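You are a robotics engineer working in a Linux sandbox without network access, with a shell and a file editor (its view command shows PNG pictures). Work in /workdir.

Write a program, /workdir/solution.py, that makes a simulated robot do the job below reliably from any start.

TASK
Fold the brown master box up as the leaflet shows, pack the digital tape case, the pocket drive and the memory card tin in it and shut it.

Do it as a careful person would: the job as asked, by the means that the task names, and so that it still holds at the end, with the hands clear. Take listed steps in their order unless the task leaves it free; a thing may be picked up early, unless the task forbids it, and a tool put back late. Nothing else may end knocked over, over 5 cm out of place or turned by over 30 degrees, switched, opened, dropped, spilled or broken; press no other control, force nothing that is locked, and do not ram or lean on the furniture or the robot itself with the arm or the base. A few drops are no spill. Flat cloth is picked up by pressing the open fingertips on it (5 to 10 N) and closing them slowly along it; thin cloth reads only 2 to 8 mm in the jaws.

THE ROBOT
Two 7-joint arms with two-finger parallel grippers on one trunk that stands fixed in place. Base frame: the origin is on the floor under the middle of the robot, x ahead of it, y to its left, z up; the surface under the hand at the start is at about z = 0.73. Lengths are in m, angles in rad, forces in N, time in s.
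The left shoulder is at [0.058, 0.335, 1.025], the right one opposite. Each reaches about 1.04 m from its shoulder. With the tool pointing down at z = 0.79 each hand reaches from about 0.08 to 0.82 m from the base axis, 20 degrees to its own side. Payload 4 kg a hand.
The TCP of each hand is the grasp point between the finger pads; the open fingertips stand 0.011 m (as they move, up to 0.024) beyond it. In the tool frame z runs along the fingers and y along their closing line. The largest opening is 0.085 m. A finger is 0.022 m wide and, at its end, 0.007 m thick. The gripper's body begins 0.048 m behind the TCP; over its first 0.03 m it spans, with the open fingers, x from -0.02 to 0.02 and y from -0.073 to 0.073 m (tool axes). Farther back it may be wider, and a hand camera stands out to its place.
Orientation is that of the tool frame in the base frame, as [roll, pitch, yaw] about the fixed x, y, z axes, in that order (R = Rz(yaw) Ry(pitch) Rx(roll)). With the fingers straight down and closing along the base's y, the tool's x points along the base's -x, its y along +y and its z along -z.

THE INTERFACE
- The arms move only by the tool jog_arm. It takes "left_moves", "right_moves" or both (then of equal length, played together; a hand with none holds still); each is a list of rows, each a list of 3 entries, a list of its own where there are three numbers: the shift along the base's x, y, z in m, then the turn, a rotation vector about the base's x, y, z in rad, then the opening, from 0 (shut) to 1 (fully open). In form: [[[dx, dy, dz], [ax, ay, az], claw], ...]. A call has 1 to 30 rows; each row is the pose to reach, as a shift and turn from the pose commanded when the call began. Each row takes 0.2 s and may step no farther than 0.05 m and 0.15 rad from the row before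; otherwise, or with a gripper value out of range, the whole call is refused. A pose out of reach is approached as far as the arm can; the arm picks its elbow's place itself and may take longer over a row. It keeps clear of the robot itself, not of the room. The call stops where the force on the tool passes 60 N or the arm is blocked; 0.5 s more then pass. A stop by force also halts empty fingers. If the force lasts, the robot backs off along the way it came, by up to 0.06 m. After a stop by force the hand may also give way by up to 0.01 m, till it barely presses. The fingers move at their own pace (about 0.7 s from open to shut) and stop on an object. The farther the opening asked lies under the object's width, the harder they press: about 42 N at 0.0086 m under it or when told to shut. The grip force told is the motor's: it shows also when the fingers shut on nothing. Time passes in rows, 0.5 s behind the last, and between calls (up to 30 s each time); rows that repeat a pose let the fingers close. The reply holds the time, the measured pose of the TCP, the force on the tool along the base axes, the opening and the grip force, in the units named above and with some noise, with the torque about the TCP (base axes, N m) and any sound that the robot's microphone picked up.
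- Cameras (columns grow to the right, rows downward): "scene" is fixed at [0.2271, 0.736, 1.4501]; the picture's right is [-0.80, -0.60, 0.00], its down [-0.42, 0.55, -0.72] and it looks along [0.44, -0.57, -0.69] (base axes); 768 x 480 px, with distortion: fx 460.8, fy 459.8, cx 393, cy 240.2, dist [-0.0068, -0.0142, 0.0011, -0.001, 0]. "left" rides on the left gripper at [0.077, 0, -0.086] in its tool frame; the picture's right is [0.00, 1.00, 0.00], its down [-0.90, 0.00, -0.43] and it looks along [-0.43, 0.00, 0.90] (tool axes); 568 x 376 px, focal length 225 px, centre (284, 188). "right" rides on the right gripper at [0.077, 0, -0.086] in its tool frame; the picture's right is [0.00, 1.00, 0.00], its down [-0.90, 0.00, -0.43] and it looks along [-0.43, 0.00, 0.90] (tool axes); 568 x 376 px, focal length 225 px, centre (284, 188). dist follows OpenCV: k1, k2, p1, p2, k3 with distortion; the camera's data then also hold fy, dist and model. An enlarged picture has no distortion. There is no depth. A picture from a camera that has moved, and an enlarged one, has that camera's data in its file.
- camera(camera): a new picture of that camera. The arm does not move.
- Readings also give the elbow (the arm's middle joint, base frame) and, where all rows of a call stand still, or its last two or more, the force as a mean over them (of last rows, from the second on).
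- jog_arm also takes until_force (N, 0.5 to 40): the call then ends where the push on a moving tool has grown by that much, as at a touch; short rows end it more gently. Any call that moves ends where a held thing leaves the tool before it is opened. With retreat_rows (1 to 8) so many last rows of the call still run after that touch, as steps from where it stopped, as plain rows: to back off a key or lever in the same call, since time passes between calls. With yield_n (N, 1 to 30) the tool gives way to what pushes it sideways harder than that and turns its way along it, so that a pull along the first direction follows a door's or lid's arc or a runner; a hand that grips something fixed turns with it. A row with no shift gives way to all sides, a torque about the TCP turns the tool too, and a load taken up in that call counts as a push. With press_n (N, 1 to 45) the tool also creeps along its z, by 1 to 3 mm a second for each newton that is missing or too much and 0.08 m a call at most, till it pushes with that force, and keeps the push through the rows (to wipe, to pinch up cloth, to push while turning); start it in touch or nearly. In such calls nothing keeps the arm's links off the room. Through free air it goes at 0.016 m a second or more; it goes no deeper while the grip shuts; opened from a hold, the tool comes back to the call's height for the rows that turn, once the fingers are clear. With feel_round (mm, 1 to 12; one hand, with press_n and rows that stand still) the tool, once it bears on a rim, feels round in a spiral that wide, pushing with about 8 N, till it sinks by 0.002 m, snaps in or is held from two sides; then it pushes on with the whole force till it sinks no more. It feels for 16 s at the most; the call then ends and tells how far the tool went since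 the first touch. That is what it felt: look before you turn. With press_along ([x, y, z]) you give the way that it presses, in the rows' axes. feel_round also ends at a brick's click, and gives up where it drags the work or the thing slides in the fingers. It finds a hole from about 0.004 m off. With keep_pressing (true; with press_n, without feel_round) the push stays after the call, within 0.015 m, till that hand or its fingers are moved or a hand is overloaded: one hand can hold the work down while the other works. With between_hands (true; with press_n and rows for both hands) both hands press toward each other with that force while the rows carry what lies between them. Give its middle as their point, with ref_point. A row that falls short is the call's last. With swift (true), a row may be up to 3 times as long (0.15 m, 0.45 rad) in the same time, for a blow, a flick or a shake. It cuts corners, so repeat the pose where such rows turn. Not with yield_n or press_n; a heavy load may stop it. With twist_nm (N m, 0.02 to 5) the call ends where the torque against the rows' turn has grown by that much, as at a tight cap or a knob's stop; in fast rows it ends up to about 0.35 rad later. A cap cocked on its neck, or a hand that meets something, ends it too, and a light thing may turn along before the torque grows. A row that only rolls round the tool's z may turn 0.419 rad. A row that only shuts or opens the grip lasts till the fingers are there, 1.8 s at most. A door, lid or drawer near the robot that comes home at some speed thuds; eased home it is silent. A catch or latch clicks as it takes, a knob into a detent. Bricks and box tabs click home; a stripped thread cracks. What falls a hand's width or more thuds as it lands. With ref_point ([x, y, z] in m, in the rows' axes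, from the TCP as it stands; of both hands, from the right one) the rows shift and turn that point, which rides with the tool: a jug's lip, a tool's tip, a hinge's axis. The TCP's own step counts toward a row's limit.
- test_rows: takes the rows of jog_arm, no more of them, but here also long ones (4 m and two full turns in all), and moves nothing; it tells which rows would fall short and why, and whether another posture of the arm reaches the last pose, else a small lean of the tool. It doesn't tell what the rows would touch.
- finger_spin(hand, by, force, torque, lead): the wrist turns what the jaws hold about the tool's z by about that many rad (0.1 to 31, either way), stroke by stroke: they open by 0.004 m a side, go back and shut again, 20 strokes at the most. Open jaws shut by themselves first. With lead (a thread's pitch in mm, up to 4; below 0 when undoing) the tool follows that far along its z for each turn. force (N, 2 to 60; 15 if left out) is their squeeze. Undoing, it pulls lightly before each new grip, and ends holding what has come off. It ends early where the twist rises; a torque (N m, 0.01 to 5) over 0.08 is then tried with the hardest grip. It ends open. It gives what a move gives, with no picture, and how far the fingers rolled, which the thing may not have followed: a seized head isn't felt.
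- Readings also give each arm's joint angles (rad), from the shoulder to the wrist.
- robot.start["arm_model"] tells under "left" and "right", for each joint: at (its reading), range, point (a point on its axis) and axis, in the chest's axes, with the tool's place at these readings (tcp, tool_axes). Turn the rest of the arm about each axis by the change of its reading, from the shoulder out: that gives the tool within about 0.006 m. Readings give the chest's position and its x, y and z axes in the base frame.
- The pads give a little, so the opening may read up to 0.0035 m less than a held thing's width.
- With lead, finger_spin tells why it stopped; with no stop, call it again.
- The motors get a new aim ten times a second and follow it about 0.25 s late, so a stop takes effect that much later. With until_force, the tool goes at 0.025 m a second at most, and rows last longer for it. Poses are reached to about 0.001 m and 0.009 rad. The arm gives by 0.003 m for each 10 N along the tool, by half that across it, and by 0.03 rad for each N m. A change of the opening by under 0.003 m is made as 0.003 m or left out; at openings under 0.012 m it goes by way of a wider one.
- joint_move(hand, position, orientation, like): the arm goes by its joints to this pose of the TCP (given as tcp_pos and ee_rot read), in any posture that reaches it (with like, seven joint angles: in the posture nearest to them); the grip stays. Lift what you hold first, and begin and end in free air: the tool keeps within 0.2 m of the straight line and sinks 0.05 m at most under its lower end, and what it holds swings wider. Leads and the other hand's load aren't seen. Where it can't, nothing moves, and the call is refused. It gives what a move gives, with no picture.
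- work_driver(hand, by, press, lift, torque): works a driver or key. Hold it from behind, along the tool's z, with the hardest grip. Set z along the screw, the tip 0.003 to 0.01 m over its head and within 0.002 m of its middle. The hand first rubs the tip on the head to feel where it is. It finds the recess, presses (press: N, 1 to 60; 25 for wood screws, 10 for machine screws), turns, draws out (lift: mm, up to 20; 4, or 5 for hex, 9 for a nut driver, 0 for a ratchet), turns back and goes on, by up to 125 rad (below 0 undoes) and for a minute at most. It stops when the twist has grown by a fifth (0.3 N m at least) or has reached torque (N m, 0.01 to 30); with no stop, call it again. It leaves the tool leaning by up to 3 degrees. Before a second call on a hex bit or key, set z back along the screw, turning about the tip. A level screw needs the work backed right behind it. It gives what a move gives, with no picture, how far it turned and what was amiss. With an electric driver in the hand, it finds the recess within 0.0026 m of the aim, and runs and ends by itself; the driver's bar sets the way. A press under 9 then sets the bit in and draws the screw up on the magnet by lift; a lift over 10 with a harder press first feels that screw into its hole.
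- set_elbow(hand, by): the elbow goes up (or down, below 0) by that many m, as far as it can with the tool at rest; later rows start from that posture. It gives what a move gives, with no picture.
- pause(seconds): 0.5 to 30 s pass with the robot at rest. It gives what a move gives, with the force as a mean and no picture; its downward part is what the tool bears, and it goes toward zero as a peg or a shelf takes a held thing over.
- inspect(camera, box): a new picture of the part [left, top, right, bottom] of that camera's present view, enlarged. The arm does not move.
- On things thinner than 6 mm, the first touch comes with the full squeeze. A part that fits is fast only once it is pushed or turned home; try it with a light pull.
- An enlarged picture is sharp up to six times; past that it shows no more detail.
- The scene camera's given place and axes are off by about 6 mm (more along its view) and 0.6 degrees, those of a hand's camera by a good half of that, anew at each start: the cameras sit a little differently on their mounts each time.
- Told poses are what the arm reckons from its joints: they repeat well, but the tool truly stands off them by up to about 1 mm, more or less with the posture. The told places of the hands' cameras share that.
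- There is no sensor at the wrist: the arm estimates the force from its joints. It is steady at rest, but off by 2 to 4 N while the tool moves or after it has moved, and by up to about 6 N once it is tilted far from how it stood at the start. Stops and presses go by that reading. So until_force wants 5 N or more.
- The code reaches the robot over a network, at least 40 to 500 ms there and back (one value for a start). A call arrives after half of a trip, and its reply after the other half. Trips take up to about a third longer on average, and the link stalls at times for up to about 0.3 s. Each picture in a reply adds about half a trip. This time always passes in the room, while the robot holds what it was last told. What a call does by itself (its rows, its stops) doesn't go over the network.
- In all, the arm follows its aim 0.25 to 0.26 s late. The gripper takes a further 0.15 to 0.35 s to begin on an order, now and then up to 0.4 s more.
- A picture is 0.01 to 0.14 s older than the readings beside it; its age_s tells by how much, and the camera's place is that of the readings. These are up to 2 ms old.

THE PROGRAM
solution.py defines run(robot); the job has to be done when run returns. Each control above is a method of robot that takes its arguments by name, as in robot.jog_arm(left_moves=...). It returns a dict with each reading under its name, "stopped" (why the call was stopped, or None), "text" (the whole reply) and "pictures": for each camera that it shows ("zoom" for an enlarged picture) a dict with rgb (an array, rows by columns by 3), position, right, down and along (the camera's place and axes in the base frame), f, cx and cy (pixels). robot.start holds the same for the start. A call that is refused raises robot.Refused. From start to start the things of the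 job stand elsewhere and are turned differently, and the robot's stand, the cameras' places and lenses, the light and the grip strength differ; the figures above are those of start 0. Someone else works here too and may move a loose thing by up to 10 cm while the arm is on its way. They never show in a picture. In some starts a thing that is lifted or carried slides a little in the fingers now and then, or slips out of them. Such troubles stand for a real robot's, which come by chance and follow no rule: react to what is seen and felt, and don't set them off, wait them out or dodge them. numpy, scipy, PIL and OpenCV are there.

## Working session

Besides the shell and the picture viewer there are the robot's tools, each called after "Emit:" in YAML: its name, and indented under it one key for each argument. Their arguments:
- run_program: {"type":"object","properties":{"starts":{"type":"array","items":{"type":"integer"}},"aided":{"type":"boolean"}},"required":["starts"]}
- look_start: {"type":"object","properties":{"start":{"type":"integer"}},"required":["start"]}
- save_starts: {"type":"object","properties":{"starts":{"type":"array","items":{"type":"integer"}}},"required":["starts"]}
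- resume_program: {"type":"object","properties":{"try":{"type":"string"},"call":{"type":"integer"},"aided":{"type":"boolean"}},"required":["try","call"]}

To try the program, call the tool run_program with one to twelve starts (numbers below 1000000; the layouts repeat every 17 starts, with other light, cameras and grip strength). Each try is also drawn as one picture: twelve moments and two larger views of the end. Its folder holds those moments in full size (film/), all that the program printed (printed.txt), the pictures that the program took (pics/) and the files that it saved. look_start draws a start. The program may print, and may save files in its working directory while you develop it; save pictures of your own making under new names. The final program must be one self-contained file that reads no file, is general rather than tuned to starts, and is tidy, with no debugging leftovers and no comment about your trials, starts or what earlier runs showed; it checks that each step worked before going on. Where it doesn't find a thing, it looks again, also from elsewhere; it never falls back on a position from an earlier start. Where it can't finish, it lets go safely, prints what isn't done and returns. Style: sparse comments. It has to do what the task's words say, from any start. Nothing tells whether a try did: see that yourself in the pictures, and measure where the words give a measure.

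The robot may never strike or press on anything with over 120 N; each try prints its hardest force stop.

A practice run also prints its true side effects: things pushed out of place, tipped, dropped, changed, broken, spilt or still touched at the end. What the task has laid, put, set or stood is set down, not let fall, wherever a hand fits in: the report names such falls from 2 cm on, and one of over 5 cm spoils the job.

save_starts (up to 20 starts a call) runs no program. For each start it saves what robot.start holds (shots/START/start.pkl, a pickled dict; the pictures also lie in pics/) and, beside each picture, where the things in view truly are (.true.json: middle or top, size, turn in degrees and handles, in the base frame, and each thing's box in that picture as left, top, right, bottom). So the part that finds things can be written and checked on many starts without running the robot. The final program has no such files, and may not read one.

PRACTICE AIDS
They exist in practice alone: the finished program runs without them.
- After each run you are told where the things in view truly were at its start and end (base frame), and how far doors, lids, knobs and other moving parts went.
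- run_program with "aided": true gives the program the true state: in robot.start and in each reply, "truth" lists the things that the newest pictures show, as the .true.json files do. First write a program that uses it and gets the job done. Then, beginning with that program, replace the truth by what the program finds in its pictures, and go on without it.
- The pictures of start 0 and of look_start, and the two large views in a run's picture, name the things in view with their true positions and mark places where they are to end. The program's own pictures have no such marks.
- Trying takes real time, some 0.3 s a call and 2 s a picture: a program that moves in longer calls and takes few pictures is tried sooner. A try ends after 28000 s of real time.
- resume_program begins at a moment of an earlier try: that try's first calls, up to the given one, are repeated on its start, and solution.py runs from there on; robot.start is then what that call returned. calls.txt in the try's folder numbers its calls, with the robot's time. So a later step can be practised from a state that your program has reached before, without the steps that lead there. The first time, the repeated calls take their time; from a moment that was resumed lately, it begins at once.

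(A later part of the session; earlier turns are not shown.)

```bash
cd /workdir; ls; wc -l src/*; ls runs | tail -20
```

```text
__pycache__
dev
pics
runs
shots
solution.py
src
start0
v
  171 src/a_head.py
   85 src/b_arms.py
  278 src/c_vision.py
  700 src/d_job.py
   21 src/e_run.py
 1255 total
032_start1
033_start1
034_start1
035_start1
036_start1
037_start1
038_start1
039_start1
040_start1
041_start1
042_start1
043_start1
044_start1
045_start0
045_start2
045_start9
047_start15
047_start2
047_start5
047_start9
```

```bash
cd /workdir; cat src/a_head.py src/b_arms.py
```

```text
"""Folds the mailer box by its leaflet, packs the three masters and shuts it.

Lengths are in mm and angles in degrees, except at the robot's interface. The box frame has its origin on
the table under the middle of the base, X across the box and Y from the front wall toward the lid.
"""
import re

import cv2
import numpy as np
from scipy.spatial.transform import Rotation

LEFT, RIGHT = "left", "right"
EX, EY, EZ = np.eye(3)
DOWN = np.diag([-1.0, 1.0, -1.0])
SHOULDER = {LEFT: np.array([58.0, 335.0, 1025.0]), RIGHT: np.array([58.0, -335.0, 1025.0])}
WRIST_BEHIND_TCP, WRIST_REACH = 310.0, 722.0
FULL_OPENING = 85.0
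TABLE_Z = 730.0
CARD = 3.0


class Failed(Exception):
    pass


def unit(angle):
    return np.array([np.cos(np.radians(angle)), np.sin(np.radians(angle))])


def turn(vector):
    return Rotation.from_rotvec(np.radians(vector)).as_matrix()


def turn_of(matrix):
    return np.degrees(Rotation.from_matrix(matrix).as_rotvec())


def yawed(angle):
    c, s = unit(angle)
    return np.array([[c, -s, 0], [s, c, 0], [0, 0, 1]])


def wrapped(angle, period=360):
    return (angle + period / 2) % period - period / 2


def mirrored(half):
    return half + [(-x, y) for x, y in reversed(half)]


def blank_panels():
    """name: (parent, point on the crease, direction away from the crease, outline in the flat blank)"""
    panels = {
        "base": (None, (0, 86.5), (0, -1), mirrored([(96.5, 86.5), (96.5, -86.5)])),
        "front": ("base", (0, -86.5), (0, -1), mirrored([(98.5, -86.5), (98.5, -140.2)])),
        "top": ("front", (0, -140.2), (0, -1), mirrored([(97, -140.2), (95, -146.7)])),
        "inner": ("top", (0, -146.7), (0, -1), mirrored([(93.8, -146.7), (91, -198.5)])),
        "back": (None, (0, 86.5), (0, 1), mirrored([(97, 86.5), (97, 140.2)])),
        "lid": ("back", (0, 140.2), (0, 1), mirrored([(93, 140.2), (93, 301.3)])),
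        "flap": ("lid", (0, 301.3), (0, 1), mirrored([(87.5, 301.3), (76, 347.5)])),
    }
    side = [(96.5, -83.5), (149, -83.5), (149, 83.5), (96.5, 83.5)]
    ear = [(99.5, 83.5), (148.3, 83.5), (148.3, 123.3), (138.3, 143.3), (99.5, 143.3)]
    wing = [(92, 147), (101, 148.5), (109.5, 154), (119, 164), (129, 178), (137.5, 195), (137.5, 279.5), (92, 296.4)]
    for sx in (-1, 1):
        panels["tab", sx] = ("inner", (0, -198.5), (0, -1),
                             [(sx * x, y) for x, y in ((36, -198.5), (71, -198.5), (70, -201.5), (37, -201.5))])
        panels["side", sx] = ("base", (sx * 96.5, 0), (sx, 0), [(sx * x, y) for x, y in side])
        panels["wing", sx] = ("lid", (sx * 91.5, 0), (sx, 0), [(sx * x, y) for x, y in wing])
        for sy in (-1, 1):
            panels["ear", sx, sy] = (("side", sx), (0, sy * 83.5), (0, sy), [(sx * x, sy * y) for x, y in ear])
    return panels


PANELS = blank_panels()


def outline_samples(outline, spacing=5.0):
    """Points along an outline, and the outline's direction at each."""
    corners = np.array([(*c, CARD / 2) for c in outline])
    points, along = [], []
    for a, b in zip(corners, np.roll(corners, -1, 0)):
        length = np.linalg.norm(b - a)
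        n = max(1, round(length / spacing))
        points += [a + (b - a) * (i + 0.5) / n for i in range(n)]
        along += [(b - a) / length] * n
    return np.array(points), np.array(along), corners


SAMPLES = {name: outline_samples(panel[3]) for name, panel in PANELS.items()}


class Frame:
    """A place and heading on the table."""

    def __init__(self, x, y, yaw, z=TABLE_Z):
        self.x, self.y, self.yaw, self.z = x, y, yaw, z

    def world(self, point):
        return np.asarray(point) @ yawed(self.yaw).T + (self.x, self.y, self.z)

    def local(self, point):
        return (np.asarray(point) - (self.x, self.y, self.z)) @ yawed(self.yaw)

    def hand(self, tip, yaw, opening=0.0, lean=(0, 0), finger=None):
        """The hand's pose with its fingertips' middle at tip, or else the pad's end of the finger that lies
        toward the direction finger. lean is how far the hand's body leans toward X and Y."""
        pose = np.array([0, 0, 0, *(yawed(self.yaw)[:2, :2] @ lean), yaw + self.yaw, opening], float)
        axes = tool_axes(pose)
        side = 0 if finger is None else np.sign(axes[:, 1] @ yawed(self.yaw) @ (*finger, 0))
        pose[:3] = self.world(tip) - axes @ (0, side * opening / 2, finger_reach(opening))
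        return pose


class Box(Frame):
    """The box as last seen: its frame and the angle of each crease ("base" is how far it is rocked back)."""

    def __init__(self, x, y, yaw, z=TABLE_Z, angles=None):
        super().__init__(x, y, yaw, z)
        self.angles = dict(angles or {name: 0.0 for name in PANELS})

    def changed(self, steps):
        box = Box(self.x, self.y, self.yaw, self.z, self.angles)
        for name, step in steps.items():
            if name in PANELS:
                box.angles[name] += step
            else:
                setattr(box, name, getattr(box, name) + step)
        return box

    def placements(self):
        placed = {None: (yawed(self.yaw), np.array([self.x, self.y, self.z]))}
        for name, (parent, point, out, _) in PANELS.items():
            axes, origin = placed[parent]
            if self.angles[name]:
                bend = cv2.Rodrigues(np.radians(self.angles[name]) * np.array([out[1], -out[0], 0.0]))[0]
                crease = np.array([*point, CARD / 2])
                axes, origin = axes @ bend, origin + axes @ (crease - bend @ crease)
            placed[name] = axes, origin
        return placed


# A hand's pose is [x, y, z of the TCP, lean toward x, lean toward y, yaw (unwrapped), opening].
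def tool_axes(pose):
    return turn((-pose[4], pose[3], 0)) @ yawed(pose[5]) @ DOWN


def finger_reach(opening):
    """How far the fingertips stand beyond the TCP."""
    return np.sqrt(57.15 ** 2 - (opening / 2 - 5.7) ** 2) - 32.67


def shifted(pose, shift=(0, 0, 0), opening=None):
    return np.array([*(pose[:3] + shift), *pose[3:6], pose[6] if opening is None else opening])


def wrist_offset(hand, pose):
    return pose[:3] - WRIST_BEHIND_TCP * tool_axes(pose)[:, 2] - SHOULDER[hand]


def in_reach(hand, pose):
    return np.linalg.norm(wrist_offset(hand, pose)) < WRIST_REACH


def raised(hand, pose, height):
    """The pose lifted, and drawn toward the shoulder where the arm would be too short."""
    x, y, z = wrist_offset(hand, pose) + height * EZ
    pull = max(0, 1 - np.sqrt(WRIST_REACH ** 2 - z * z) / np.hypot(x, y))
    return shifted(pose, (-pull * x, -pull * y, height))


class Arms:
    """Turns paths of poses into rows, and keeps the last reading."""

    def __init__(self, robot):
        self.robot = robot
        self.reading = robot.start
        self.aim = {hand: np.zeros(7) for hand in SHOULDER}
        self.offset = {hand: np.zeros(3) for hand in SHOULDER}
        self.clicks = 0
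        for hand in SHOULDER:
            self.aim[hand][6] = min(self.width(hand), FULL_OPENING)
            self.settle(hand)

    def pose(self, hand):
        axes = Rotation.from_euler("xyz", self.reading[hand + "_ee_rot"]).as_matrix()
        up = -axes[:, 2]
        lean = up[:2] * np.degrees(np.arccos(np.clip(up[2], -1, 1))) / max(np.linalg.norm(up[:2]), 1e-9)
        flat = turn((-lean[1], lean[0], 0)).T @ axes @ DOWN
        yaw = self.aim[hand][5] + wrapped(np.degrees(np.arctan2(flat[1, 0], flat[0, 0])) - self.aim[hand][5])
        place = np.multiply(self.reading[hand + "_tcp_pos"], 1000) + self.offset[hand]
        return np.array([*place, *lean, yaw, self.aim[hand][6]])

    def settle(self, hand):
        """Counts further moves from where the hand really stands."""
        self.aim[hand] = self.pose(hand)

    def force(self, hand):
        return np.array(self.reading[hand + "_force"])

    def width(self, hand):
        return self.reading[hand + "_gripper_width"] * 1000

    def note(self, reading):
        self.reading = reading
        self.clicks += str(reading.get("heard") or "").count("click")

    def wait(self, seconds):
        self.note(self.robot.pause(seconds=seconds))

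    def move(self, hand, *path, **options):
        return self.move_both({hand: path}, **options)

    def move_both(self, paths, step=45.0, hold=0, carrying=False, **options):
        """Returns None, or why the move ended early: "touch", "slip", "reach" or "blocked"."""
        hands = list(paths)
        last = np.array([self.aim[hand] for hand in hands])
        rows = []
        for i in range(max(map(len, paths.values()))):
            goal = np.array([paths[hand][min(i, len(paths[hand]) - 1)] for hand in hands])
            change = goal - last
            swing = np.linalg.norm(change[:, 3:5], axis=1) + np.abs(change[:, 5])
            n = int(np.ceil(max(np.linalg.norm(change[:, :3], axis=1).max() / step, swing.max() / 8, 1) - 1e-6))
            rows += [last + change * (j + 1) / n for j in range(n)]
            last = goal
        rows += [last] * hold
        while rows:
            start = np.array([self.aim[hand] for hand in hands])
            batch = rows[:30]
            wide = [i for i, row in enumerate(batch) if np.abs(row - start)[:, 3:6].sum(1).max() > 165]
            batch = batch[:max(1, wide[0])] if wide else batch
            moves = {hand + "_moves": [self.row(start[k], row[k]) for row in batch] for k, hand in enumerate(hands)}
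            self.note(self.robot.jog_arm(**moves, **options))
            stopped = self.reading["stopped"] or ""
            short = any("reach" in key for key in self.reading)
            found = re.search(r"row (\d+)", stopped)
            done = min(int(found.group(1)), len(batch)) if found else len(batch)
            for k, hand in enumerate(hands):
                self.aim[hand] = batch[done - 1][k].copy()
                if stopped or short:
                    self.settle(hand)
            if "left the tool" in stopped and not carrying:
                return self.move_both({hand: [row[k] for row in rows[done - 1:]] for k, hand in enumerate(hands)},
                                      step=step, **options)
            if stopped or short:
                return ("slip" if "left the tool" in stopped else "touch" if "as was asked" in stopped
                        else "blocked" if stopped else "reach")
            rows = rows[len(batch):]
        return None

    @staticmethod
    def row(start, pose):
        spin = np.radians(turn_of(tool_axes(pose) @ tool_axes(start).T))
        return [((pose[:3] - start[:3]) / 1000).tolist(), spin.tolist(), float(np.clip(pose[6] / FULL_OPENING, 0, 1))]
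```

```bash
cd /workdir; cat src/c_vision.py
```

```text
class Picture:
    """A picture with its camera. error holds the camera's shift and turn on its mount, in its own axes, and
    how far its arm stands off the told pose."""

    def __init__(self, camera, data, error):
        self.camera, self.data = camera, data
        self.told = np.array([data["right"], data["down"], data["along"]], float).T
        self.mount(error)
        self.rgb = cv2.GaussianBlur(np.asarray(data["rgb"], np.float32), (0, 0), 0.7)
        red, green, blue = cv2.split(cv2.GaussianBlur(self.rgb, (0, 0), 0.8) + 2)
        table = (green > 1.1 * red) & (green > 0.98 * blue) & (green > 14)
        cloth = [np.median(channel[table]) for channel in (red, green, blue)] if table.any() else (54, 72, 56)
        # Colours are judged against the green table top, which takes out the camera's colour cast.
        self.redness = np.log(red / green * cloth[1] / cloth[0])
        self.blueness = np.log(blue / green * cloth[1] / cloth[2])
        self.brightness = green / cloth[1]
        self.warmth = self.rgb[..., 0] - self.rgb[..., 1] * cloth[0] / cloth[1]
        card = (np.abs(self.redness - 0.58) < 0.22) & (np.abs(self.blueness + 0.26) < 0.29) & (red > 28)
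        self.card = (card | (red > 250) & (green > 200)).astype(np.float32)
        self.table = (table & (self.redness < 0.19) & (self.blueness < 0.25)).astype(np.float32)

    def mount(self, error):
        self.position = np.multiply(self.data["position"], 1000) + self.told @ error[:3] + error[6:]
        self.axes = self.told @ cv2.Rodrigues(np.radians(error[3:6]))[0]

    def project(self, points):
        """Pixel places of points; NaN for those behind the camera."""
        seen = (points - self.position) @ self.axes
        depth = np.where(seen[..., 2] > 15, seen[..., 2], np.nan)
        x, y = seen[..., 0] / depth, seen[..., 1] / depth
        if "dist" in self.data:
            k1, k2, p1, p2, k3 = self.data["dist"]
            r2 = np.minimum(x * x + y * y, 2.0)
            gain = 1 + r2 * (k1 + r2 * (k2 + r2 * k3))
            x, y = x * gain + 2 * p1 * x * y + p2 * (r2 + 2 * x * x), y * gain + p1 * (r2 + 2 * y * y) + 2 * p2 * x * y
        data = self.data
        return np.stack([data["cx"] - 0.5 + data["f"] * x, data["cy"] - 0.5 + data.get("fy", data["f"]) * y], -1)

    def inside(self, pixels, margin=3):
        height, width = self.card.shape
        return ((pixels >= margin) & (pixels <= (width - 1 - margin, height - 1 - margin))).all(-1)

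    def on_plane(self, image, points):
        return sample(image, self.project(points))


def sample(image, pixels):
    pixels = np.nan_to_num(pixels, nan=-9).clip(-9, 9999).astype(np.float32)
    return cv2.remap(image, pixels if pixels.ndim == 3 else pixels[None], None, cv2.INTER_LINEAR)[
        slice(None) if pixels.ndim == 3 else 0]


def edge_points(box):
    """The outline samples of all panels in the world: points, directions along the outline, panel normals."""
    placed = box.placements()
    points = [SAMPLES[name][0] @ placed[name][0].T + placed[name][1] for name in PANELS]
    along = [SAMPLES[name][1] @ placed[name][0].T for name in PANELS]
    normals = [np.broadcast_to(placed[name][0][:, 2], p.shape) for name, p in zip(PANELS, points)]
    return np.vstack(points), np.vstack(along), np.vstack(normals)


def draw_box(box, project, shape):
    mask = np.zeros(shape, np.uint8)
    for name, (axes, origin) in box.placements().items():
        if name is not None:
            rim = np.vstack([SAMPLES[name][0], SAMPLES[name][2]])
            pixels = project(np.vstack([rim + EZ * CARD / 2, rim - EZ * CARD / 2]) @ axes.T + origin)
            pixels = pixels[np.isfinite(pixels[:, 0])].clip(-8000, 8000)
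            if len(pixels) > 2:
                cv2.fillConvexPoly(mask, cv2.convexHull(np.round(pixels * 8).astype(np.int32)), 1, shift=3)
    return mask


def match_outline(picture, box, search):
    """Pairs the box's outline with card edges within search pixels.
    Returns the samples' numbers and faces, the edges' pixels and normals, and how many were looked for."""
    points, along, normals = edge_points(box)
    middle = picture.project(points)
    tangent = picture.project(points + along) - middle
    across = tangent[:, ::-1] * (1, -1) / np.maximum(np.linalg.norm(tangent, axis=1, keepdims=True), 1e-9)
    index = np.tile(np.arange(len(points)), 2)
    across = np.vstack([across, -across])
    face = np.sign(((picture.project(points + normals) - middle)[index] * across).sum(1)) * CARD / 2
    pixels = picture.project(points[index] + normals[index] * face[:, None])
    cover = draw_box(box, picture.project, picture.card.shape).astype(np.float32)
    free = picture.inside(pixels, 5)
    for gap in (2.0, 4.5):
        free &= sample(cover, pixels + across * gap) < 0.2
    index, face, pixels, across = index[free], face[free], pixels[free], across[free]
    if not len(index):
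        return index, face, pixels, across, 0
    offsets = np.arange(-search - 3, search + 3.1, 0.5)
    line = pixels[:, None] + across[:, None] * offsets[:, None]
    warmth, table, card = (sample(image, line) for image in (picture.warmth, picture.table, picture.card))
    drop = warmth[:, 4:-8] - warmth[:, 8:-4]
    floor = (table.max(1, keepdims=True) < 0.5) & (warmth[:, 12:] < 0.6 * warmth[:, :-12]) & (drop > 15)
    valid = (np.maximum(card[:, :-12], card[:, 3:-9]) > 0.6) & ((table[:, 12:] > 0.6) | floor) & (drop > 4)
    valid[:, [0, -1]] = False
    valid[:, 1:-1] &= (drop[:, 1:-1] >= drop[:, :-2]) & (drop[:, 1:-1] > drop[:, 2:])
    best = np.argmax(valid * drop / (1 + (offsets[6:-6] / search) ** 2), axis=1)
    rows = np.flatnonzero(valid.any(1))
    before, peak, after = (drop[rows, best[rows] + k] for k in (-1, 0, 1))
    offset = offsets[6:-6][best[rows]] + 0.25 * (before - after) / (before - 2 * peak + after)
    return index[rows], face[rows], pixels[rows] + across[rows] * offset[:, None], across[rows], len(index)


def fit_box(pictures, box, slack, errors=None, searches=(10, 6, 3, 2)):
    """Fits the box's outline to the pictures. slack names what may change, with its likely size; errors, if
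    given, holds the cameras' mount errors, which are then fitted too.
    Returns the box, the share and number of outline points that match, and each value's uncertainty."""
    cameras = sorted({picture.camera for picture in pictures}) if errors is not None else []
    prior = np.array(list(slack.values()) + [s for camera in cameras for s in MOUNT_SLACK[camera]], float)
    values = np.array([0.0] * len(slack) + [e for camera in cameras for e in errors[camera]])

    def apply(values):
        for picture in pictures if cameras else ():
            at = len(slack) + 9 * cameras.index(picture.camera)
            errors[picture.camera] = values[at:at + 9].copy()
            picture.mount(errors[picture.camera])
        return box.changed(dict(zip(slack, values)))

    def misses(values):
        points, _, normals = edge_points(apply(values))
        return np.nan_to_num(np.concatenate([
            ((picture.project(points[index] + normals[index] * face[:, None]) - pixels) * across).sum(1)
            for picture, (index, face, pixels, across, _) in zip(pictures, matches)]))

    for search in searches:
        now = apply(values)
        matches = [match_outline(picture, now, search) for picture in pictures]
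        miss = misses(values)
        slope = np.array([(misses(values + 0.05 * e) - miss) / 0.05 for e in np.eye(len(values))]).T
        step = np.zeros(len(values))
        for scale in (search / 2, search / 3, search / 4, search / 4):
            weight = 1 / (1 + ((miss + slope @ step) / scale) ** 2) ** 2
            normal = slope.T @ (slope * weight[:, None]) + np.diag(prior ** -2)
            step = -np.linalg.solve(normal, slope.T @ (weight * miss) + values * prior ** -2)
        values = values + step
    matched = int((np.abs(misses(values)) < 1.0).sum())
    share = matched / max(1, sum(match[4] for match in matches))
    return apply(values), share, matched, dict(zip(slack, np.sqrt(np.diag(np.linalg.inv(normal)))))


MOUNT_SLACK = dict.fromkeys(SHOULDER, [4] * 3 + [0.4] * 3 + [1.5] * 3) | {"scene": [7, 7, 12] + [0.7] * 3 + [0.1] * 3}
CELL = 4.0
GRID = np.stack(np.meshgrid(np.arange(100, 1150, CELL), np.arange(-650, 950, CELL), indexing="ij"), -1)


def plan_view(picture, image, z):
    return picture.on_plane(image, np.dstack([GRID, np.full(GRID.shape[:2], z)]))


def bare_table(pictures):
    return (np.max([plan_view(picture, picture.table, TABLE_Z) for picture in pictures], 0) > 0.6).astype(np.uint8)


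def room_in(free):
    return cv2.distanceTransform(free, cv2.DIST_L2, 5) * CELL


def search_box(pictures, box, yaws):
    """The best match of the box's shadow, at any place and at these headings, with the card in the pictures."""
    half, best = 95, (-np.inf, box)
    views = [plan_view(picture, picture.card - picture.table, box.z) for picture in pictures]
    views = [cv2.copyMakeBorder(view, *[half] * 4, cv2.BORDER_CONSTANT) for view in views]
    for yaw in yaws:
        score, guess = 0, Box(box.x, box.y, yaw, box.z, box.angles)
        for picture, view in zip(pictures, views):
            def shadow(points, eye=picture.position):
                ground = eye + (points - eye) * ((eye[2] - box.z) / np.maximum(eye[2] - points[:, 2:], 20))
                return ((ground[:, :2] - (box.x, box.y)) / CELL + half)[:, ::-1]
            shape = draw_box(guess, shadow, (2 * half + 1, 2 * half + 1))
            pattern = 2.0 * shape - cv2.dilate(shape, np.ones((13, 13))) - 0.6 * cv2.erode(shape, np.ones((13, 13)))
            score = score + cv2.matchTemplate(view, pattern.astype(np.float32), cv2.TM_CCORR)
        cell = np.unravel_index(np.argmax(score), score.shape)
        if score[cell] > best[0]:
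            best = score[cell], Box(*GRID[cell], yaw, box.z, box.angles)
    return best[1]


def outline_off_card(picture, box):
    """How many outline points have bare table on their inner side."""
    points = edge_points(box)[0]
    cover = cv2.erode(draw_box(box, picture.project, picture.card.shape), np.ones((5, 5))).astype(np.float32)
    inner = [picture.project(points + step) for step in (8 * EX, -8 * EX, 8 * EY, -8 * EY)]
    return int(np.any([(sample(cover, p) > 0.9) & (sample(picture.table, p) > 0.9) for p in inner], 0).sum())


def crease_scores(picture, box, name, angles):
    """How well the panel's cut edges agree with edges in the picture, at each angle of its crease."""
    _, point, out, _ = PANELS[name]
    points, along, _ = SAMPLES[name]
    free = (points[:, :2] - point) @ out > 12
    shade = np.log(picture.rgb + 12)
    scores = []
    for angle in angles:
        axes, origin = box.changed({name: angle - box.angles[name]}).placements()[name]
        strength = []
        for face in (-CARD / 2, CARD / 2):
            rim = (points[free] + EZ * face) @ axes.T + origin
            pixels = picture.project(rim)
            tangent = picture.project(rim + along[free] @ axes.T) - pixels
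            across = 0.8 * tangent[:, ::-1] * (1, -1) / np.maximum(np.linalg.norm(tangent, axis=1, keepdims=True), 1e-9)
            step = np.linalg.norm(sample(shade, pixels + across) - sample(shade, pixels - across), axis=1)
            strength.append(np.tanh(step / 0.3) * picture.inside(pixels))
        scores.append(np.mean(strength))
    return np.array(scores)


class Item:
    def __init__(self, name, length, width, colour, slot, heading):
        self.name, self.length, self.width, self.colour = name, length, width, colour
        self.slot, self.heading = slot, heading


ITEM_HEIGHT = 16.0
ITEMS = [Item("digital tape case", 80, 56, "grey", (0, 48), 0),
         Item("pocket drive", 76, 48, "blue", (-32, -26), 90),
         Item("memory card tin", 60, 40, "red", (35, -26), 90)]


def item_masks(picture, item):
    """Masks that may show the item's rim, and one for its middle."""
    redness, blueness = picture.redness, picture.blueness
    red = (redness + blueness > 0.58) & (redness > 0.47) & (picture.brightness > 0.25)
    blue = (blueness - redness > 0.12) & (blueness > 0.28)
    grey = (blueness > 0.02) & (redness > 0.17) & ~red & ~blue
    dark = (picture.brightness < 0.9) & (redness > 0.12) & (blueness > -0.15) & ~blue
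    pale = grey & (picture.brightness > 1.1)
    masks = {"red": [red, red | pale], "blue": [blue, blue | pale], "grey": [grey | dark, dark, pale]}[item.colour]
    return [mask.astype(np.float32) for mask in masks]


def item_scores(picture, item, grid, cell, z, yaws):
    """For each heading and place, how clearly all four sides of the item stand out."""
    points = np.dstack([grid, np.full(grid.shape[:2], z + ITEM_HEIGHT / 2)])
    *rims, middle = (picture.on_plane(mask, points) for mask in item_masks(picture, item))
    half = int(62 / cell)
    offsets = np.stack(np.meshgrid(*[np.arange(-half, half + 1) * cell] * 2, indexing="ij"), -1)

    def mean(image, zone):
        return cv2.filter2D(image, -1, zone.astype(np.float32), borderType=cv2.BORDER_CONSTANT)

    def band(depth, low, high, span):
        zone = np.clip(np.minimum(depth - low, high - depth) / cell + 0.5, 0, 1) * span
        return zone / zone.sum()

    scores = []
    for yaw in yaws:
        local = offsets @ yawed(yaw)[:2, :2]
        depths = [size / 2 - sign * local[..., k] for k, size in enumerate((item.length, item.width)) for sign in (-1, 1)]
        spans = [np.minimum(*depths[2:]) > 4] * 2 + [np.minimum(*depths[:2]) > 4] * 2
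        steps = [band(depth, 0, 5, span) - band(depth, -9, 0, span) for depth, span in zip(depths, spans)]
        sides = np.array([[mean(rim, step) for step in steps] for rim in rims])
        contrast = (0.6 * sides.mean(1) + 0.4 * sides.min(1)).max(0)
        scores.append(contrast * np.minimum(1.6 * mean(middle, band(np.min(depths, 0), 6, 99, 1)), 1))
    return np.array(scores)


def search_item(pictures, item, within):
    """The place where the pictures agree best on the item (X along it), and how well."""
    yaws = np.arange(-90, 90, 10)
    views = np.array([item_scores(picture, item, GRID, CELL, TABLE_Z + 5, yaws) for picture in pictures])
    views = np.sort(np.array([[cv2.dilate(score, np.ones((5, 5))) + score / 4 for score in view] for view in views]), 0)
    score = (views[-1] + views[-2]) / 2.5 * within
    k, *cell = np.unravel_index(np.argmax(score), score.shape)
    return Frame(*GRID[tuple(cell)], yaws[k], TABLE_Z + 5), score.max()


def refine_item(picture, item, near):
    """The item's place from a close picture, and how well it matches."""
    for cell, extent, turns in ((3.0, 40, np.arange(-40, 41, 8)), (1.0, 72, np.arange(-6, 7, 1.5))):
        grid = np.stack(np.meshgrid(*[np.arange(-extent, extent + 1) * cell] * 2, indexing="ij"), -1) + (near.x, near.y)
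        score = item_scores(picture, item, grid, cell, near.z, near.yaw + turns)
        smooth = np.array([cv2.GaussianBlur(one, (0, 0), 1.5 / cell) for one in score])
        k, *at = np.unravel_index(np.argmax(smooth), smooth.shape)
        near = Frame(*grid[tuple(at)], near.yaw + turns[k], near.z)
    return near, score.max()
```

```bash
cd /workdir; sed -n 1,380p src/d_job.py
```

```text
FAR_SIDE, NEAR_SIDE = ("side", 1), ("side", -1)
EARS = [("ear", 1, -1), ("ear", 1, 1), ("ear", -1, 1), ("ear", -1, -1)]
WINGS = [("wing", 1), ("wing", -1)]
BACK_CREASE = np.array([86.5, 1.5])
WALL_TOP = 57.0


class Grip:
    """A way to hold an item: the hand's yaw in the item's frame, its lean away from its camera and across."""

    def __init__(self, item, yaw, along, across):
        self.yaw, self.along, self.across = yaw, along, across
        self.size = item.length if yaw % 180 else item.width
        self.opening = min(self.size + 20, FULL_OPENING)
        self.plain = self.size == item.width and along < 10

    def heading(self, place):
        return wrapped(place.yaw + self.yaw + 140) - 140

    def cost(self, place):
        heading = self.heading(place)
        return (abs(self.along) + 2 * abs(self.across) + 40 * (not self.plain) + abs(heading + 30) / 30
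                + 99 * (heading < -295))

    def overhang(self):
        """How far the lowest corner of the fingers lies under the middle of their tips."""
        return np.radians(11 * abs(self.along) + self.opening / 2 * abs(self.across))

    def pose(self, place, opening, extra=None):
        """For taking the item; with extra, for setting it down, leaning by that much more toward the shoulder."""
        toward = place.local(SHOULDER[RIGHT])[:2]
        side = self.across * unit(self.yaw + 90) if extra is None else extra * toward / np.linalg.norm(toward)
        return place.hand((0, 0, 0), self.heading(place) - place.yaw, opening, self.along * unit(self.yaw) + side)


def rectangle(length, width):
    return np.array([(sx * length / 2, sy * width / 2, 0) for sx in (-1, 1) for sy in (-1, 1)])


class Job:
    def __init__(self, robot):
        self.robot = robot
        self.arms = Arms(robot)
        self.errors = {camera: np.zeros(9) for camera in MOUNT_SLACK}
        self.box = None
        self.holding = set()
        self.loaded = False
        self.places = {}

    # Seeing

    def take(self, camera):
        if camera in SHOULDER and camera not in self.holding:
            self.arms.settle(camera)
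        return Picture(camera, self.robot.camera(camera=camera)["pictures"][camera], self.errors[camera])

    def try_fit(self, pictures, box, creases):
        """The fitted box and its merit, or None and 0."""
        slack = dict(x=8, y=8, yaw=3) | {name: 5 for name in creases}
        box, _, matched, doubt = fit_box(pictures, box, slack)
        wrong = sum(outline_off_card(picture, box) for picture in pictures)
        good = matched > 40 and wrong < 0.2 * matched and max(doubt["x"], doubt["y"], 3 * doubt["yaw"]) < 1.0
        return (box, matched - wrong) if good else (None, 0)

    def look(self, hand, *creases, shapes=({},)):
        """Finds the box again, in the best fitting of these shapes. Returns how far it has moved."""
        def best(guesses, creases):
            return max((self.try_fit(pictures, guess, creases) for guess in guesses), key=lambda fit: fit[1])[0]

        guesses = [Box(self.box.x, self.box.y, self.box.yaw, TABLE_Z, self.box.angles | shape) for shape in shapes]
        pictures = [self.take(hand)]
        box = best(guesses, creases) if len(shapes) == 1 else None
        if box is None:
            pictures += [self.take("scene"), self.take(other(hand))]
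            box = best(guesses, creases)
        if box is None:
            yaws = self.box.yaw + np.arange(-45, 46, 5)
            guesses += [search_box(pictures, guess, yaws) for guess in guesses]
            box = best(guesses, {*creases, *(name for name, angle in self.box.angles.items() if angle)})
        if box is None:
            raise Failed("the box can't be made out")
        moved = np.hypot(box.x - self.box.x, box.y - self.box.y) + 3 * abs(box.yaw - self.box.yaw)
        self.box = box
        return moved

    def hover(self, hand, pose, *creases):
        """Goes to pose(), which follows the box, and looks, till the box is where it was thought to be."""
        for _ in range(3):
            self.go(hand, pose(), hold=1)
            moved = self.look(hand, *creases)
            if moved < 15:
                return
            if moved > 30 and self.holding:
                break
        raise Failed("the box doesn't stay in place")

    def measure(self, hand, name, low, high):
        def scan(angles):
            self.box.angles[name] = angles[np.argmax(crease_scores(picture, self.box, name, angles))]

        picture = self.take(hand)
        scan(np.arange(low, high + 0.1))
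        self.box = self.try_fit([picture], self.box, [name])[0] or self.box
        scan(np.round(self.box.angles[name]) + np.arange(-7.0, 8))
        return self.box.angles[name]

    def survey(self):
        """Finds the blank, the cameras' mount errors and the free part of the table."""
        loose = dict(x=30, y=30, yaw=8)
        self.errors = {camera: np.zeros(9) for camera in MOUNT_SLACK}
        pictures = [self.take(camera) for camera in self.errors]
        box = search_box(pictures, Box(550, 200, 0), range(-180, 180, 6))
        box = fit_box(pictures, box, loose, dict(self.errors), (14, 10, 6, 3))[0]
        view = Frame(np.clip(box.x, 450, 600), np.clip(box.y, 100, 260), 0)
        for left, right in (((0, 190, 210, 90, 0, 0), (0, -230, 190, 35, 0, -15)),
                            ((0, 200, 150, 180, 0, 22), (0, -110, 150, 0, 0, -28)),
                            ((0, 190, 190, 270, 0, 0), (0, -190, 230, -80, -10, -15)),
                            ((-40, 230, 150, 250, 0, 0), (-40, -90, 150, -170, -12, -18))):
            self.arms.move_both({hand: [view.hand(p[:3], p[3], FULL_OPENING, p[4:])]
                                 for hand, p in ((LEFT, left), (RIGHT, right))}, hold=1)
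            pictures += [self.take(LEFT), self.take(RIGHT)]
        box, share, matched, _ = fit_box(pictures, box, loose, self.errors, (10, 6, 3, 2, 2))
        wrong = max(outline_off_card(picture, box) for picture in pictures)
        print('  share %.2f n %d wrong %d' % (share, matched, wrong), end='')
        if share < 0.7 or matched < 400 or wrong > 20:
            raise Failed("the blank can't be made out")
        self.box = box
        bare = bare_table(pictures)
        columns = np.abs(GRID[0, :, 1] - box.y) < 450
        nearest = GRID[np.argmax(cv2.erode(bare, np.ones((3, 3)))[:, columns], 0), 0, 0] - CELL
        self.edge = np.percentile(nearest[nearest > GRID[0, 0, 0]], 30)
        free = bare | cv2.dilate(self.footprint(box), np.ones((3, 3))) | (GRID[..., 0] < self.edge + 12)
        self.room = room_in(cv2.morphologyEx(free, cv2.MORPH_CLOSE, np.ones((3, 3))))
        for hand in SHOULDER:
            self.arms.offset[hand][:2] = self.errors[hand][6:8]
            self.arms.settle(hand)

    @staticmethod
    def footprint(box):
        return draw_box(box, lambda points: ((points[:, :2] - GRID[0, 0]) / CELL)[:, ::-1], GRID.shape[:2])

    def clearance(self, box, x, y, yaw):
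        points = edge_points(Box(x, y, yaw, box.z, box.angles))[0]
        return sample(self.room, ((points[:, :2] - GRID[0, 0]) / CELL)[:, ::-1]).min()

    def free_place(self, least_y, margin):
        """Where the box, square to the robot, is in reach of both hands and clear of other things."""
        x = max(500, self.edge + (180 if self.edge < 375 else 85))
        places = [(x + dx, y) for y in range(least_y, 330, 5) for dx in (0, -15, 15, 30)
                  if abs(x + dx - self.edge - 153) > 25]
        return max(places, key=lambda p: 10 * min(self.clearance(self.box, *p, 0), margin) - p[1] - abs(p[0] - x))

    # Moving

    def go(self, hand, *path, **options):
        ended = self.arms.move(hand, *path, **options)
        if ended in ("blocked", "reach"):
            raise Failed(f"the {hand} hand " + ("is blocked" if ended == "blocked" else "can't reach"))
        return ended

    def reaching(self, hand, frame, tip, yaw, opening=0.0, lean=(0, 0)):
        """Like frame.hand, but leaning further toward the shoulder where the arm would be too short."""
        toward = (frame.local(SHOULDER[hand]) - tip)[:2]
        for extra in range(0, 46, 3):
            pose = frame.hand(tip, yaw, opening, lean + extra * toward / np.linalg.norm(toward))
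            if in_reach(hand, pose):
                break
        return pose

    def hold(self, hand, spot, yaw, lean, force, drag=(0, 0), inward=0.3, creases=()):
        """Presses on the box at spot with shut fingers, and stays so."""
        def above(height):
            return self.reaching(hand, self.box, np.add(spot, (0, 0, height)), yaw, 0, lean)

        self.hover(hand, lambda: above(100), *creases)
        self.go(hand, above(6), hold=1)
        toward = (SHOULDER[hand] - self.box.world(spot)) * (1, 1, 0)
        along = inward * toward / np.linalg.norm(toward) - EZ + yawed(self.box.yaw) @ (*drag, 0)
        self.holding.add(hand)
        self.go(hand, self.arms.aim[hand], hold=6, press_n=force, keep_pressing=True,
                press_along=(along / np.linalg.norm(along)).tolist())
        if self.arms.force(hand)[2] < 0.5 * force:
            raise Failed("the box can't be held down")

    def release(self, hand, height=100):
        self.arms.settle(hand)
        start = self.arms.aim[hand]
        self.go(hand, shifted(start, 40 * EZ), step=20, hold=1)
        self.holding.discard(hand)
        self.arms.settle(hand)
        self.go(hand, shifted(start, height * EZ))

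    def tip_height(self, hand, finger=None):
        """Height over the table of the fingertip that lies toward finger."""
        pose = self.arms.pose(hand)
        axes = tool_axes(pose)
        side = 0 if finger is None else np.sign(axes[:, 1] @ yawed(self.box.yaw) @ (*finger, 0))
        return (pose[:3] + axes @ (0, side * pose[6] / 2, finger_reach(pose[6])))[2] - self.box.z

    # Step 1: the blank flat and square in front of the robot

    def lay_out(self):
        def fingers(frame, height):
            return {LEFT: self.reaching(LEFT, frame, (0, 200, height), 250),
                    RIGHT: self.reaching(RIGHT, frame, (0, -60, height), -125 - frame.yaw)}

        def both(*stations, **options):
            poses = [fingers(*station) for station in stations]
            if self.arms.move_both({hand: [pose[hand] for pose in poses] for hand in SHOULDER}, **options):
                raise Failed("the blank can't be slid into place")

        goal = np.array([*self.free_place(170, 38), 0.0])
        for _ in range(10):
            both((self.box, 110), hold=1)
            if self.look(LEFT) > 15:
                continue
            start = np.array([self.box.x, self.box.y, self.box.yaw])
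            if (np.abs(goal - start) < (8, 6, 2)).all():
                return
            paths = [np.vstack([np.linspace(start, start + (*unit(start[2] + 90) * back, 0), 4)[1:],
                                np.linspace(start + (*unit(start[2] + 90) * back, 0), goal, 9)[1:]])
                     for back in (0, 20, 40, 60)]
            path = max(paths, key=lambda path: min(20, *(self.clearance(self.box, *p) for p in path[2:])))
            both((self.box, 12))
            both((self.box, -2), step=6, hold=1)
            both(*[(Frame(*p), -2) for p in path], step=10, hold=1)
            both((Frame(*goal), 10), step=30)
            self.box = Box(*(goal + 0.1 * (start - goal) * np.minimum(1, (100, 100, 20) / np.abs(start - goal + 1e-9))))
        raise Failed("the blank can't be slid into place")

    # Folding a panel that lies on the table: one finger hooks its edge and takes it round the crease

    def bend(self, hand, name, along, top, yaw, length, seconds=6.0, opening=68.0, end_opening=68.0, end_lean=6.0):
        _, point, out, _ = PANELS[name]
        out = np.array(out, float)
        crease = np.add(point, along)
        radius = length - 9

        def at(r, z, lean=6.0, width=opening):
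            return self.box.hand((*(crease + out * r), z), yaw, width, out * lean, out)

        def arc(angle):
            (c, s), up = unit(angle), np.interp(angle, (45, 90), (0, 1))
            return at(radius * c + up * 1.5 * s, radius * s + up * 1.5 * (1 - c) + (1 - up) * floor,
                      np.interp(angle, (80, 150), (6, end_lean)), np.interp(angle, (70, 120), (opening, end_opening)))

        self.hover(hand, lambda: at(length + 10, 85))
        start, floor = self.box.angles[name], 0.0
        if start < 30:
            self.go(hand, at(length + 8, 8), hold=1)
            on_table = self.go(hand, at(length + 8, -5), until_force=5) and self.tip_height(hand, out) > -3
            floor = self.tip_height(hand, out) if on_table else -5.0
            if on_table and start < 8:
                self.go(hand, at(length + 8, floor + 0.3), at(length + 3, floor), at(radius, floor - 0.5), step=5)
                self.go(hand, *map(arc, range(4, 41, 4)))
                self.go(hand, at(length + 2, 26), at(length + 8, 15), at(length + 8, floor + 2),
                        at(length + 8, floor + 0.2), step=20)
            self.go(hand, at(length + 3, floor), at(radius, floor), step=5)
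            start = 5
        else:
            start -= 25
            self.go(hand, at(length + 10, radius * unit(start)[1]))
        self.go(hand, *map(arc, [*np.arange(start, top - 1, 6), top]), hold=1)
        self.arms.wait(seconds)
        if top > 100:
            self.go(hand, *map(arc, np.arange(top - 10, 90, -10)), at(22, length - 6, 6, min(opening, end_opening + 20)),
                    at(22, length + 30, 6, min(opening, end_opening + 20)), at(-130, length + 55), hold=1)
        else:
            self.go(hand, at(length, 0.6 * length), at(length + 12, 0.5 * length), step=20)
            self.go(hand, at(length + 12, 85), hold=1)

    def crease(self, hand, name, along, top, most, wanted, **style):
        """Bends the panel, again and further if need be, till it rests at the wanted angle."""
        for _ in range(4):
            if self.box.angles[name] >= wanted:
                return
            self.bend(hand, name, along, top, **style)
            rest = self.measure(hand, name, -5, 108)
            if rest > 0.4 * top:
                top = min(most, top + 1.6 * (wanted + 3 - rest))
        if rest < wanted:
            raise Failed(f"the {label(name)} doesn't stay folded")

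    # Step 2

    def raise_sides(self):
        self.go(LEFT, self.box.hand((60, 200, 130), 270, 68))
        self.hold(RIGHT, (0, -45, CARD), 0, (0, -28), 30)
        for name in (FAR_SIDE, NEAR_SIDE):
            self.crease(LEFT, name, (0, 25), 154, 165, 81, yaw=270, length=52.5)
        self.release(RIGHT)

    # Step 3: each ear is taken between the fingers and rolled round its crease

    def turn_ear(self, name, top):
        _, sx, sy = name
        sense, first_yaw = sx * sy, 90 if sx * sy > 0 else 270
        slant = turn((0, 3 * sx, 0))

        def at(angle, opening, z=35):
            tip = (sx * 96.5, sy * 83.5, 1.5) + slant @ (yawed(sense * angle) @ (0, 38 * sy, 0) + EZ * z)
            return self.box.hand(tip, first_yaw + sense * angle, opening, (3 * sx, 0))

        start = self.box.angles[name] - 5
        self.hover(LEFT, lambda: at(start, 36, 90))
        self.go(LEFT, at(start, 36))
        self.go(LEFT, at(start, 4.5), hold=3)
        self.go(LEFT, *[at(angle, 4.5) for angle in np.arange(top, start, -7.5)[::-1]], hold=1)
        self.arms.wait(6)
        self.go(LEFT, *[at(angle, 4.5) for angle in np.linspace(top, 88, 9)[1:]], *[at(88, 14)] * 3, at(88, 14, 90), hold=1)

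    def turn_ears(self):
        self.hold(RIGHT, (50, -178, CARD), 0, (0, -35), 12)
        for name in EARS:
            top = 143
            for _ in range(3):
                if self.box.angles[name] < 77:
                    self.turn_ear(name, top)
                    rest = self.measure(LEFT, name, -15, 110)
                    top = min(155, top + 1.6 * (84 - rest)) if rest > 55 else top
            if self.box.angles[name] < 77:
                raise Failed(f"the {label(name)} doesn't stay folded")
        self.release(RIGHT)

    # Steps 4 and 5

    def lift_front(self):
        if self.box.angles["inner"] > 12:
            return
        self.go(RIGHT, self.box.hand((50, -260, 110), 0, 56, (0, -20)))
        self.hold(LEFT, (-15, -125, CARD), 180, (0, 30), 30, drag=(0, -0.2))
        for _ in range(3):
            self.bend(RIGHT, "inner", (53, 2.7), 65, yaw=0, length=57.5, seconds=1, opening=56, end_opening=56)
            if self.measure(RIGHT, "inner", -5, 60) > 12:
                break
        else:
            raise Failed("the front wall can't be lifted")
        self.go(RIGHT, self.box.hand((30, -230, 85), 0, 0, (0, -20)))
        self.release(LEFT)

    def roll_front(self):
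        def at(y, z, lean, opening, x=0):
            return self.box.hand((x, y, z), 0, opening, (0, -lean), (0, 1))

        def plough(angle):
            lean = np.interp(angle, (17, 90), (35, 15))
            rim = (-86.5, 1.5) + 109 * unit(180 - angle)
            return at(*(rim - 16 * unit(90 + lean) - 11 * unit(lean)), lean, 0)

        self.hold(LEFT, (0, 55, CARD), 180, (0, 30), 25)
        self.hover(RIGHT, lambda: at(-215, 85, 20, 0))
        self.go(RIGHT, at(-215, 50, 20, 0), at(-215, 30, 35, 0), hold=1)
        self.go(RIGHT, at(-212, 5, 35, 0), at(-197, 5, 35, 0), step=10)
        self.go(RIGHT, *map(plough, range(15, 91, 5)), hold=1)
        self.go(RIGHT, at(-73, 87, 15, 25), at(-53, 79, 14, 52), at(-46, 68, 13, 52), at(-44, 58, 12, 52), step=5, hold=1)
        self.go(RIGHT, at(-45, 48, 10, 45), at(-49, 39, 8, 39.5), at(-55, 31, 6, 33), at(-61.2, 26, 4, 27), step=4, hold=1)
        self.go(RIGHT, at(-72.4, 21.3, 0, 16), step=3, hold=2)
        self.go(RIGHT, at(-80, 21, 0, 7), step=3, hold=5)
        self.box.angles.update(front=90, top=75, inner=104)
        for name in EARS[::3] + [FAR_SIDE, NEAR_SIDE]:
            self.box.angles[name] = 89
        self.go(RIGHT, at(-80, 21, 0, 10), hold=3)
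        self.go(RIGHT, at(-78.2, 14, 0, 10, 25), step=10, hold=1)
        self.go(RIGHT, at(-79.7, 14, 0, 7, 25), hold=4)
        self.holding.add(RIGHT)
        self.release(LEFT)
        clicks = self.arms.clicks
        press = lambda y, z: self.box.hand((-60, y, z), 270, 0, (-15, 25))
        self.go(LEFT, self.box.hand((-50, 40, 100), 225, 0, (0, 25)), press(-70, 95), press(-82, 68), hold=1)
        for z in (60, 56, 52, 48, 44):
            self.go(LEFT, press(-82, z), step=3, hold=1)
        self.arms.wait(3)
        self.go(RIGHT, at(-68, 24, 0, 30, 25), step=4, hold=3)
        self.holding.discard(RIGHT)
        self.go(RIGHT, at(-68, 100, 0, 30, 25), at(-200, 150, 0, 30, 25))
        self.go(LEFT, press(-70, 95), press(0, 150))
        if self.arms.clicks - clicks < 2:
            raise Failed("the tabs don't click home")
        self.box.angles.update(top=84, inner=95)
```

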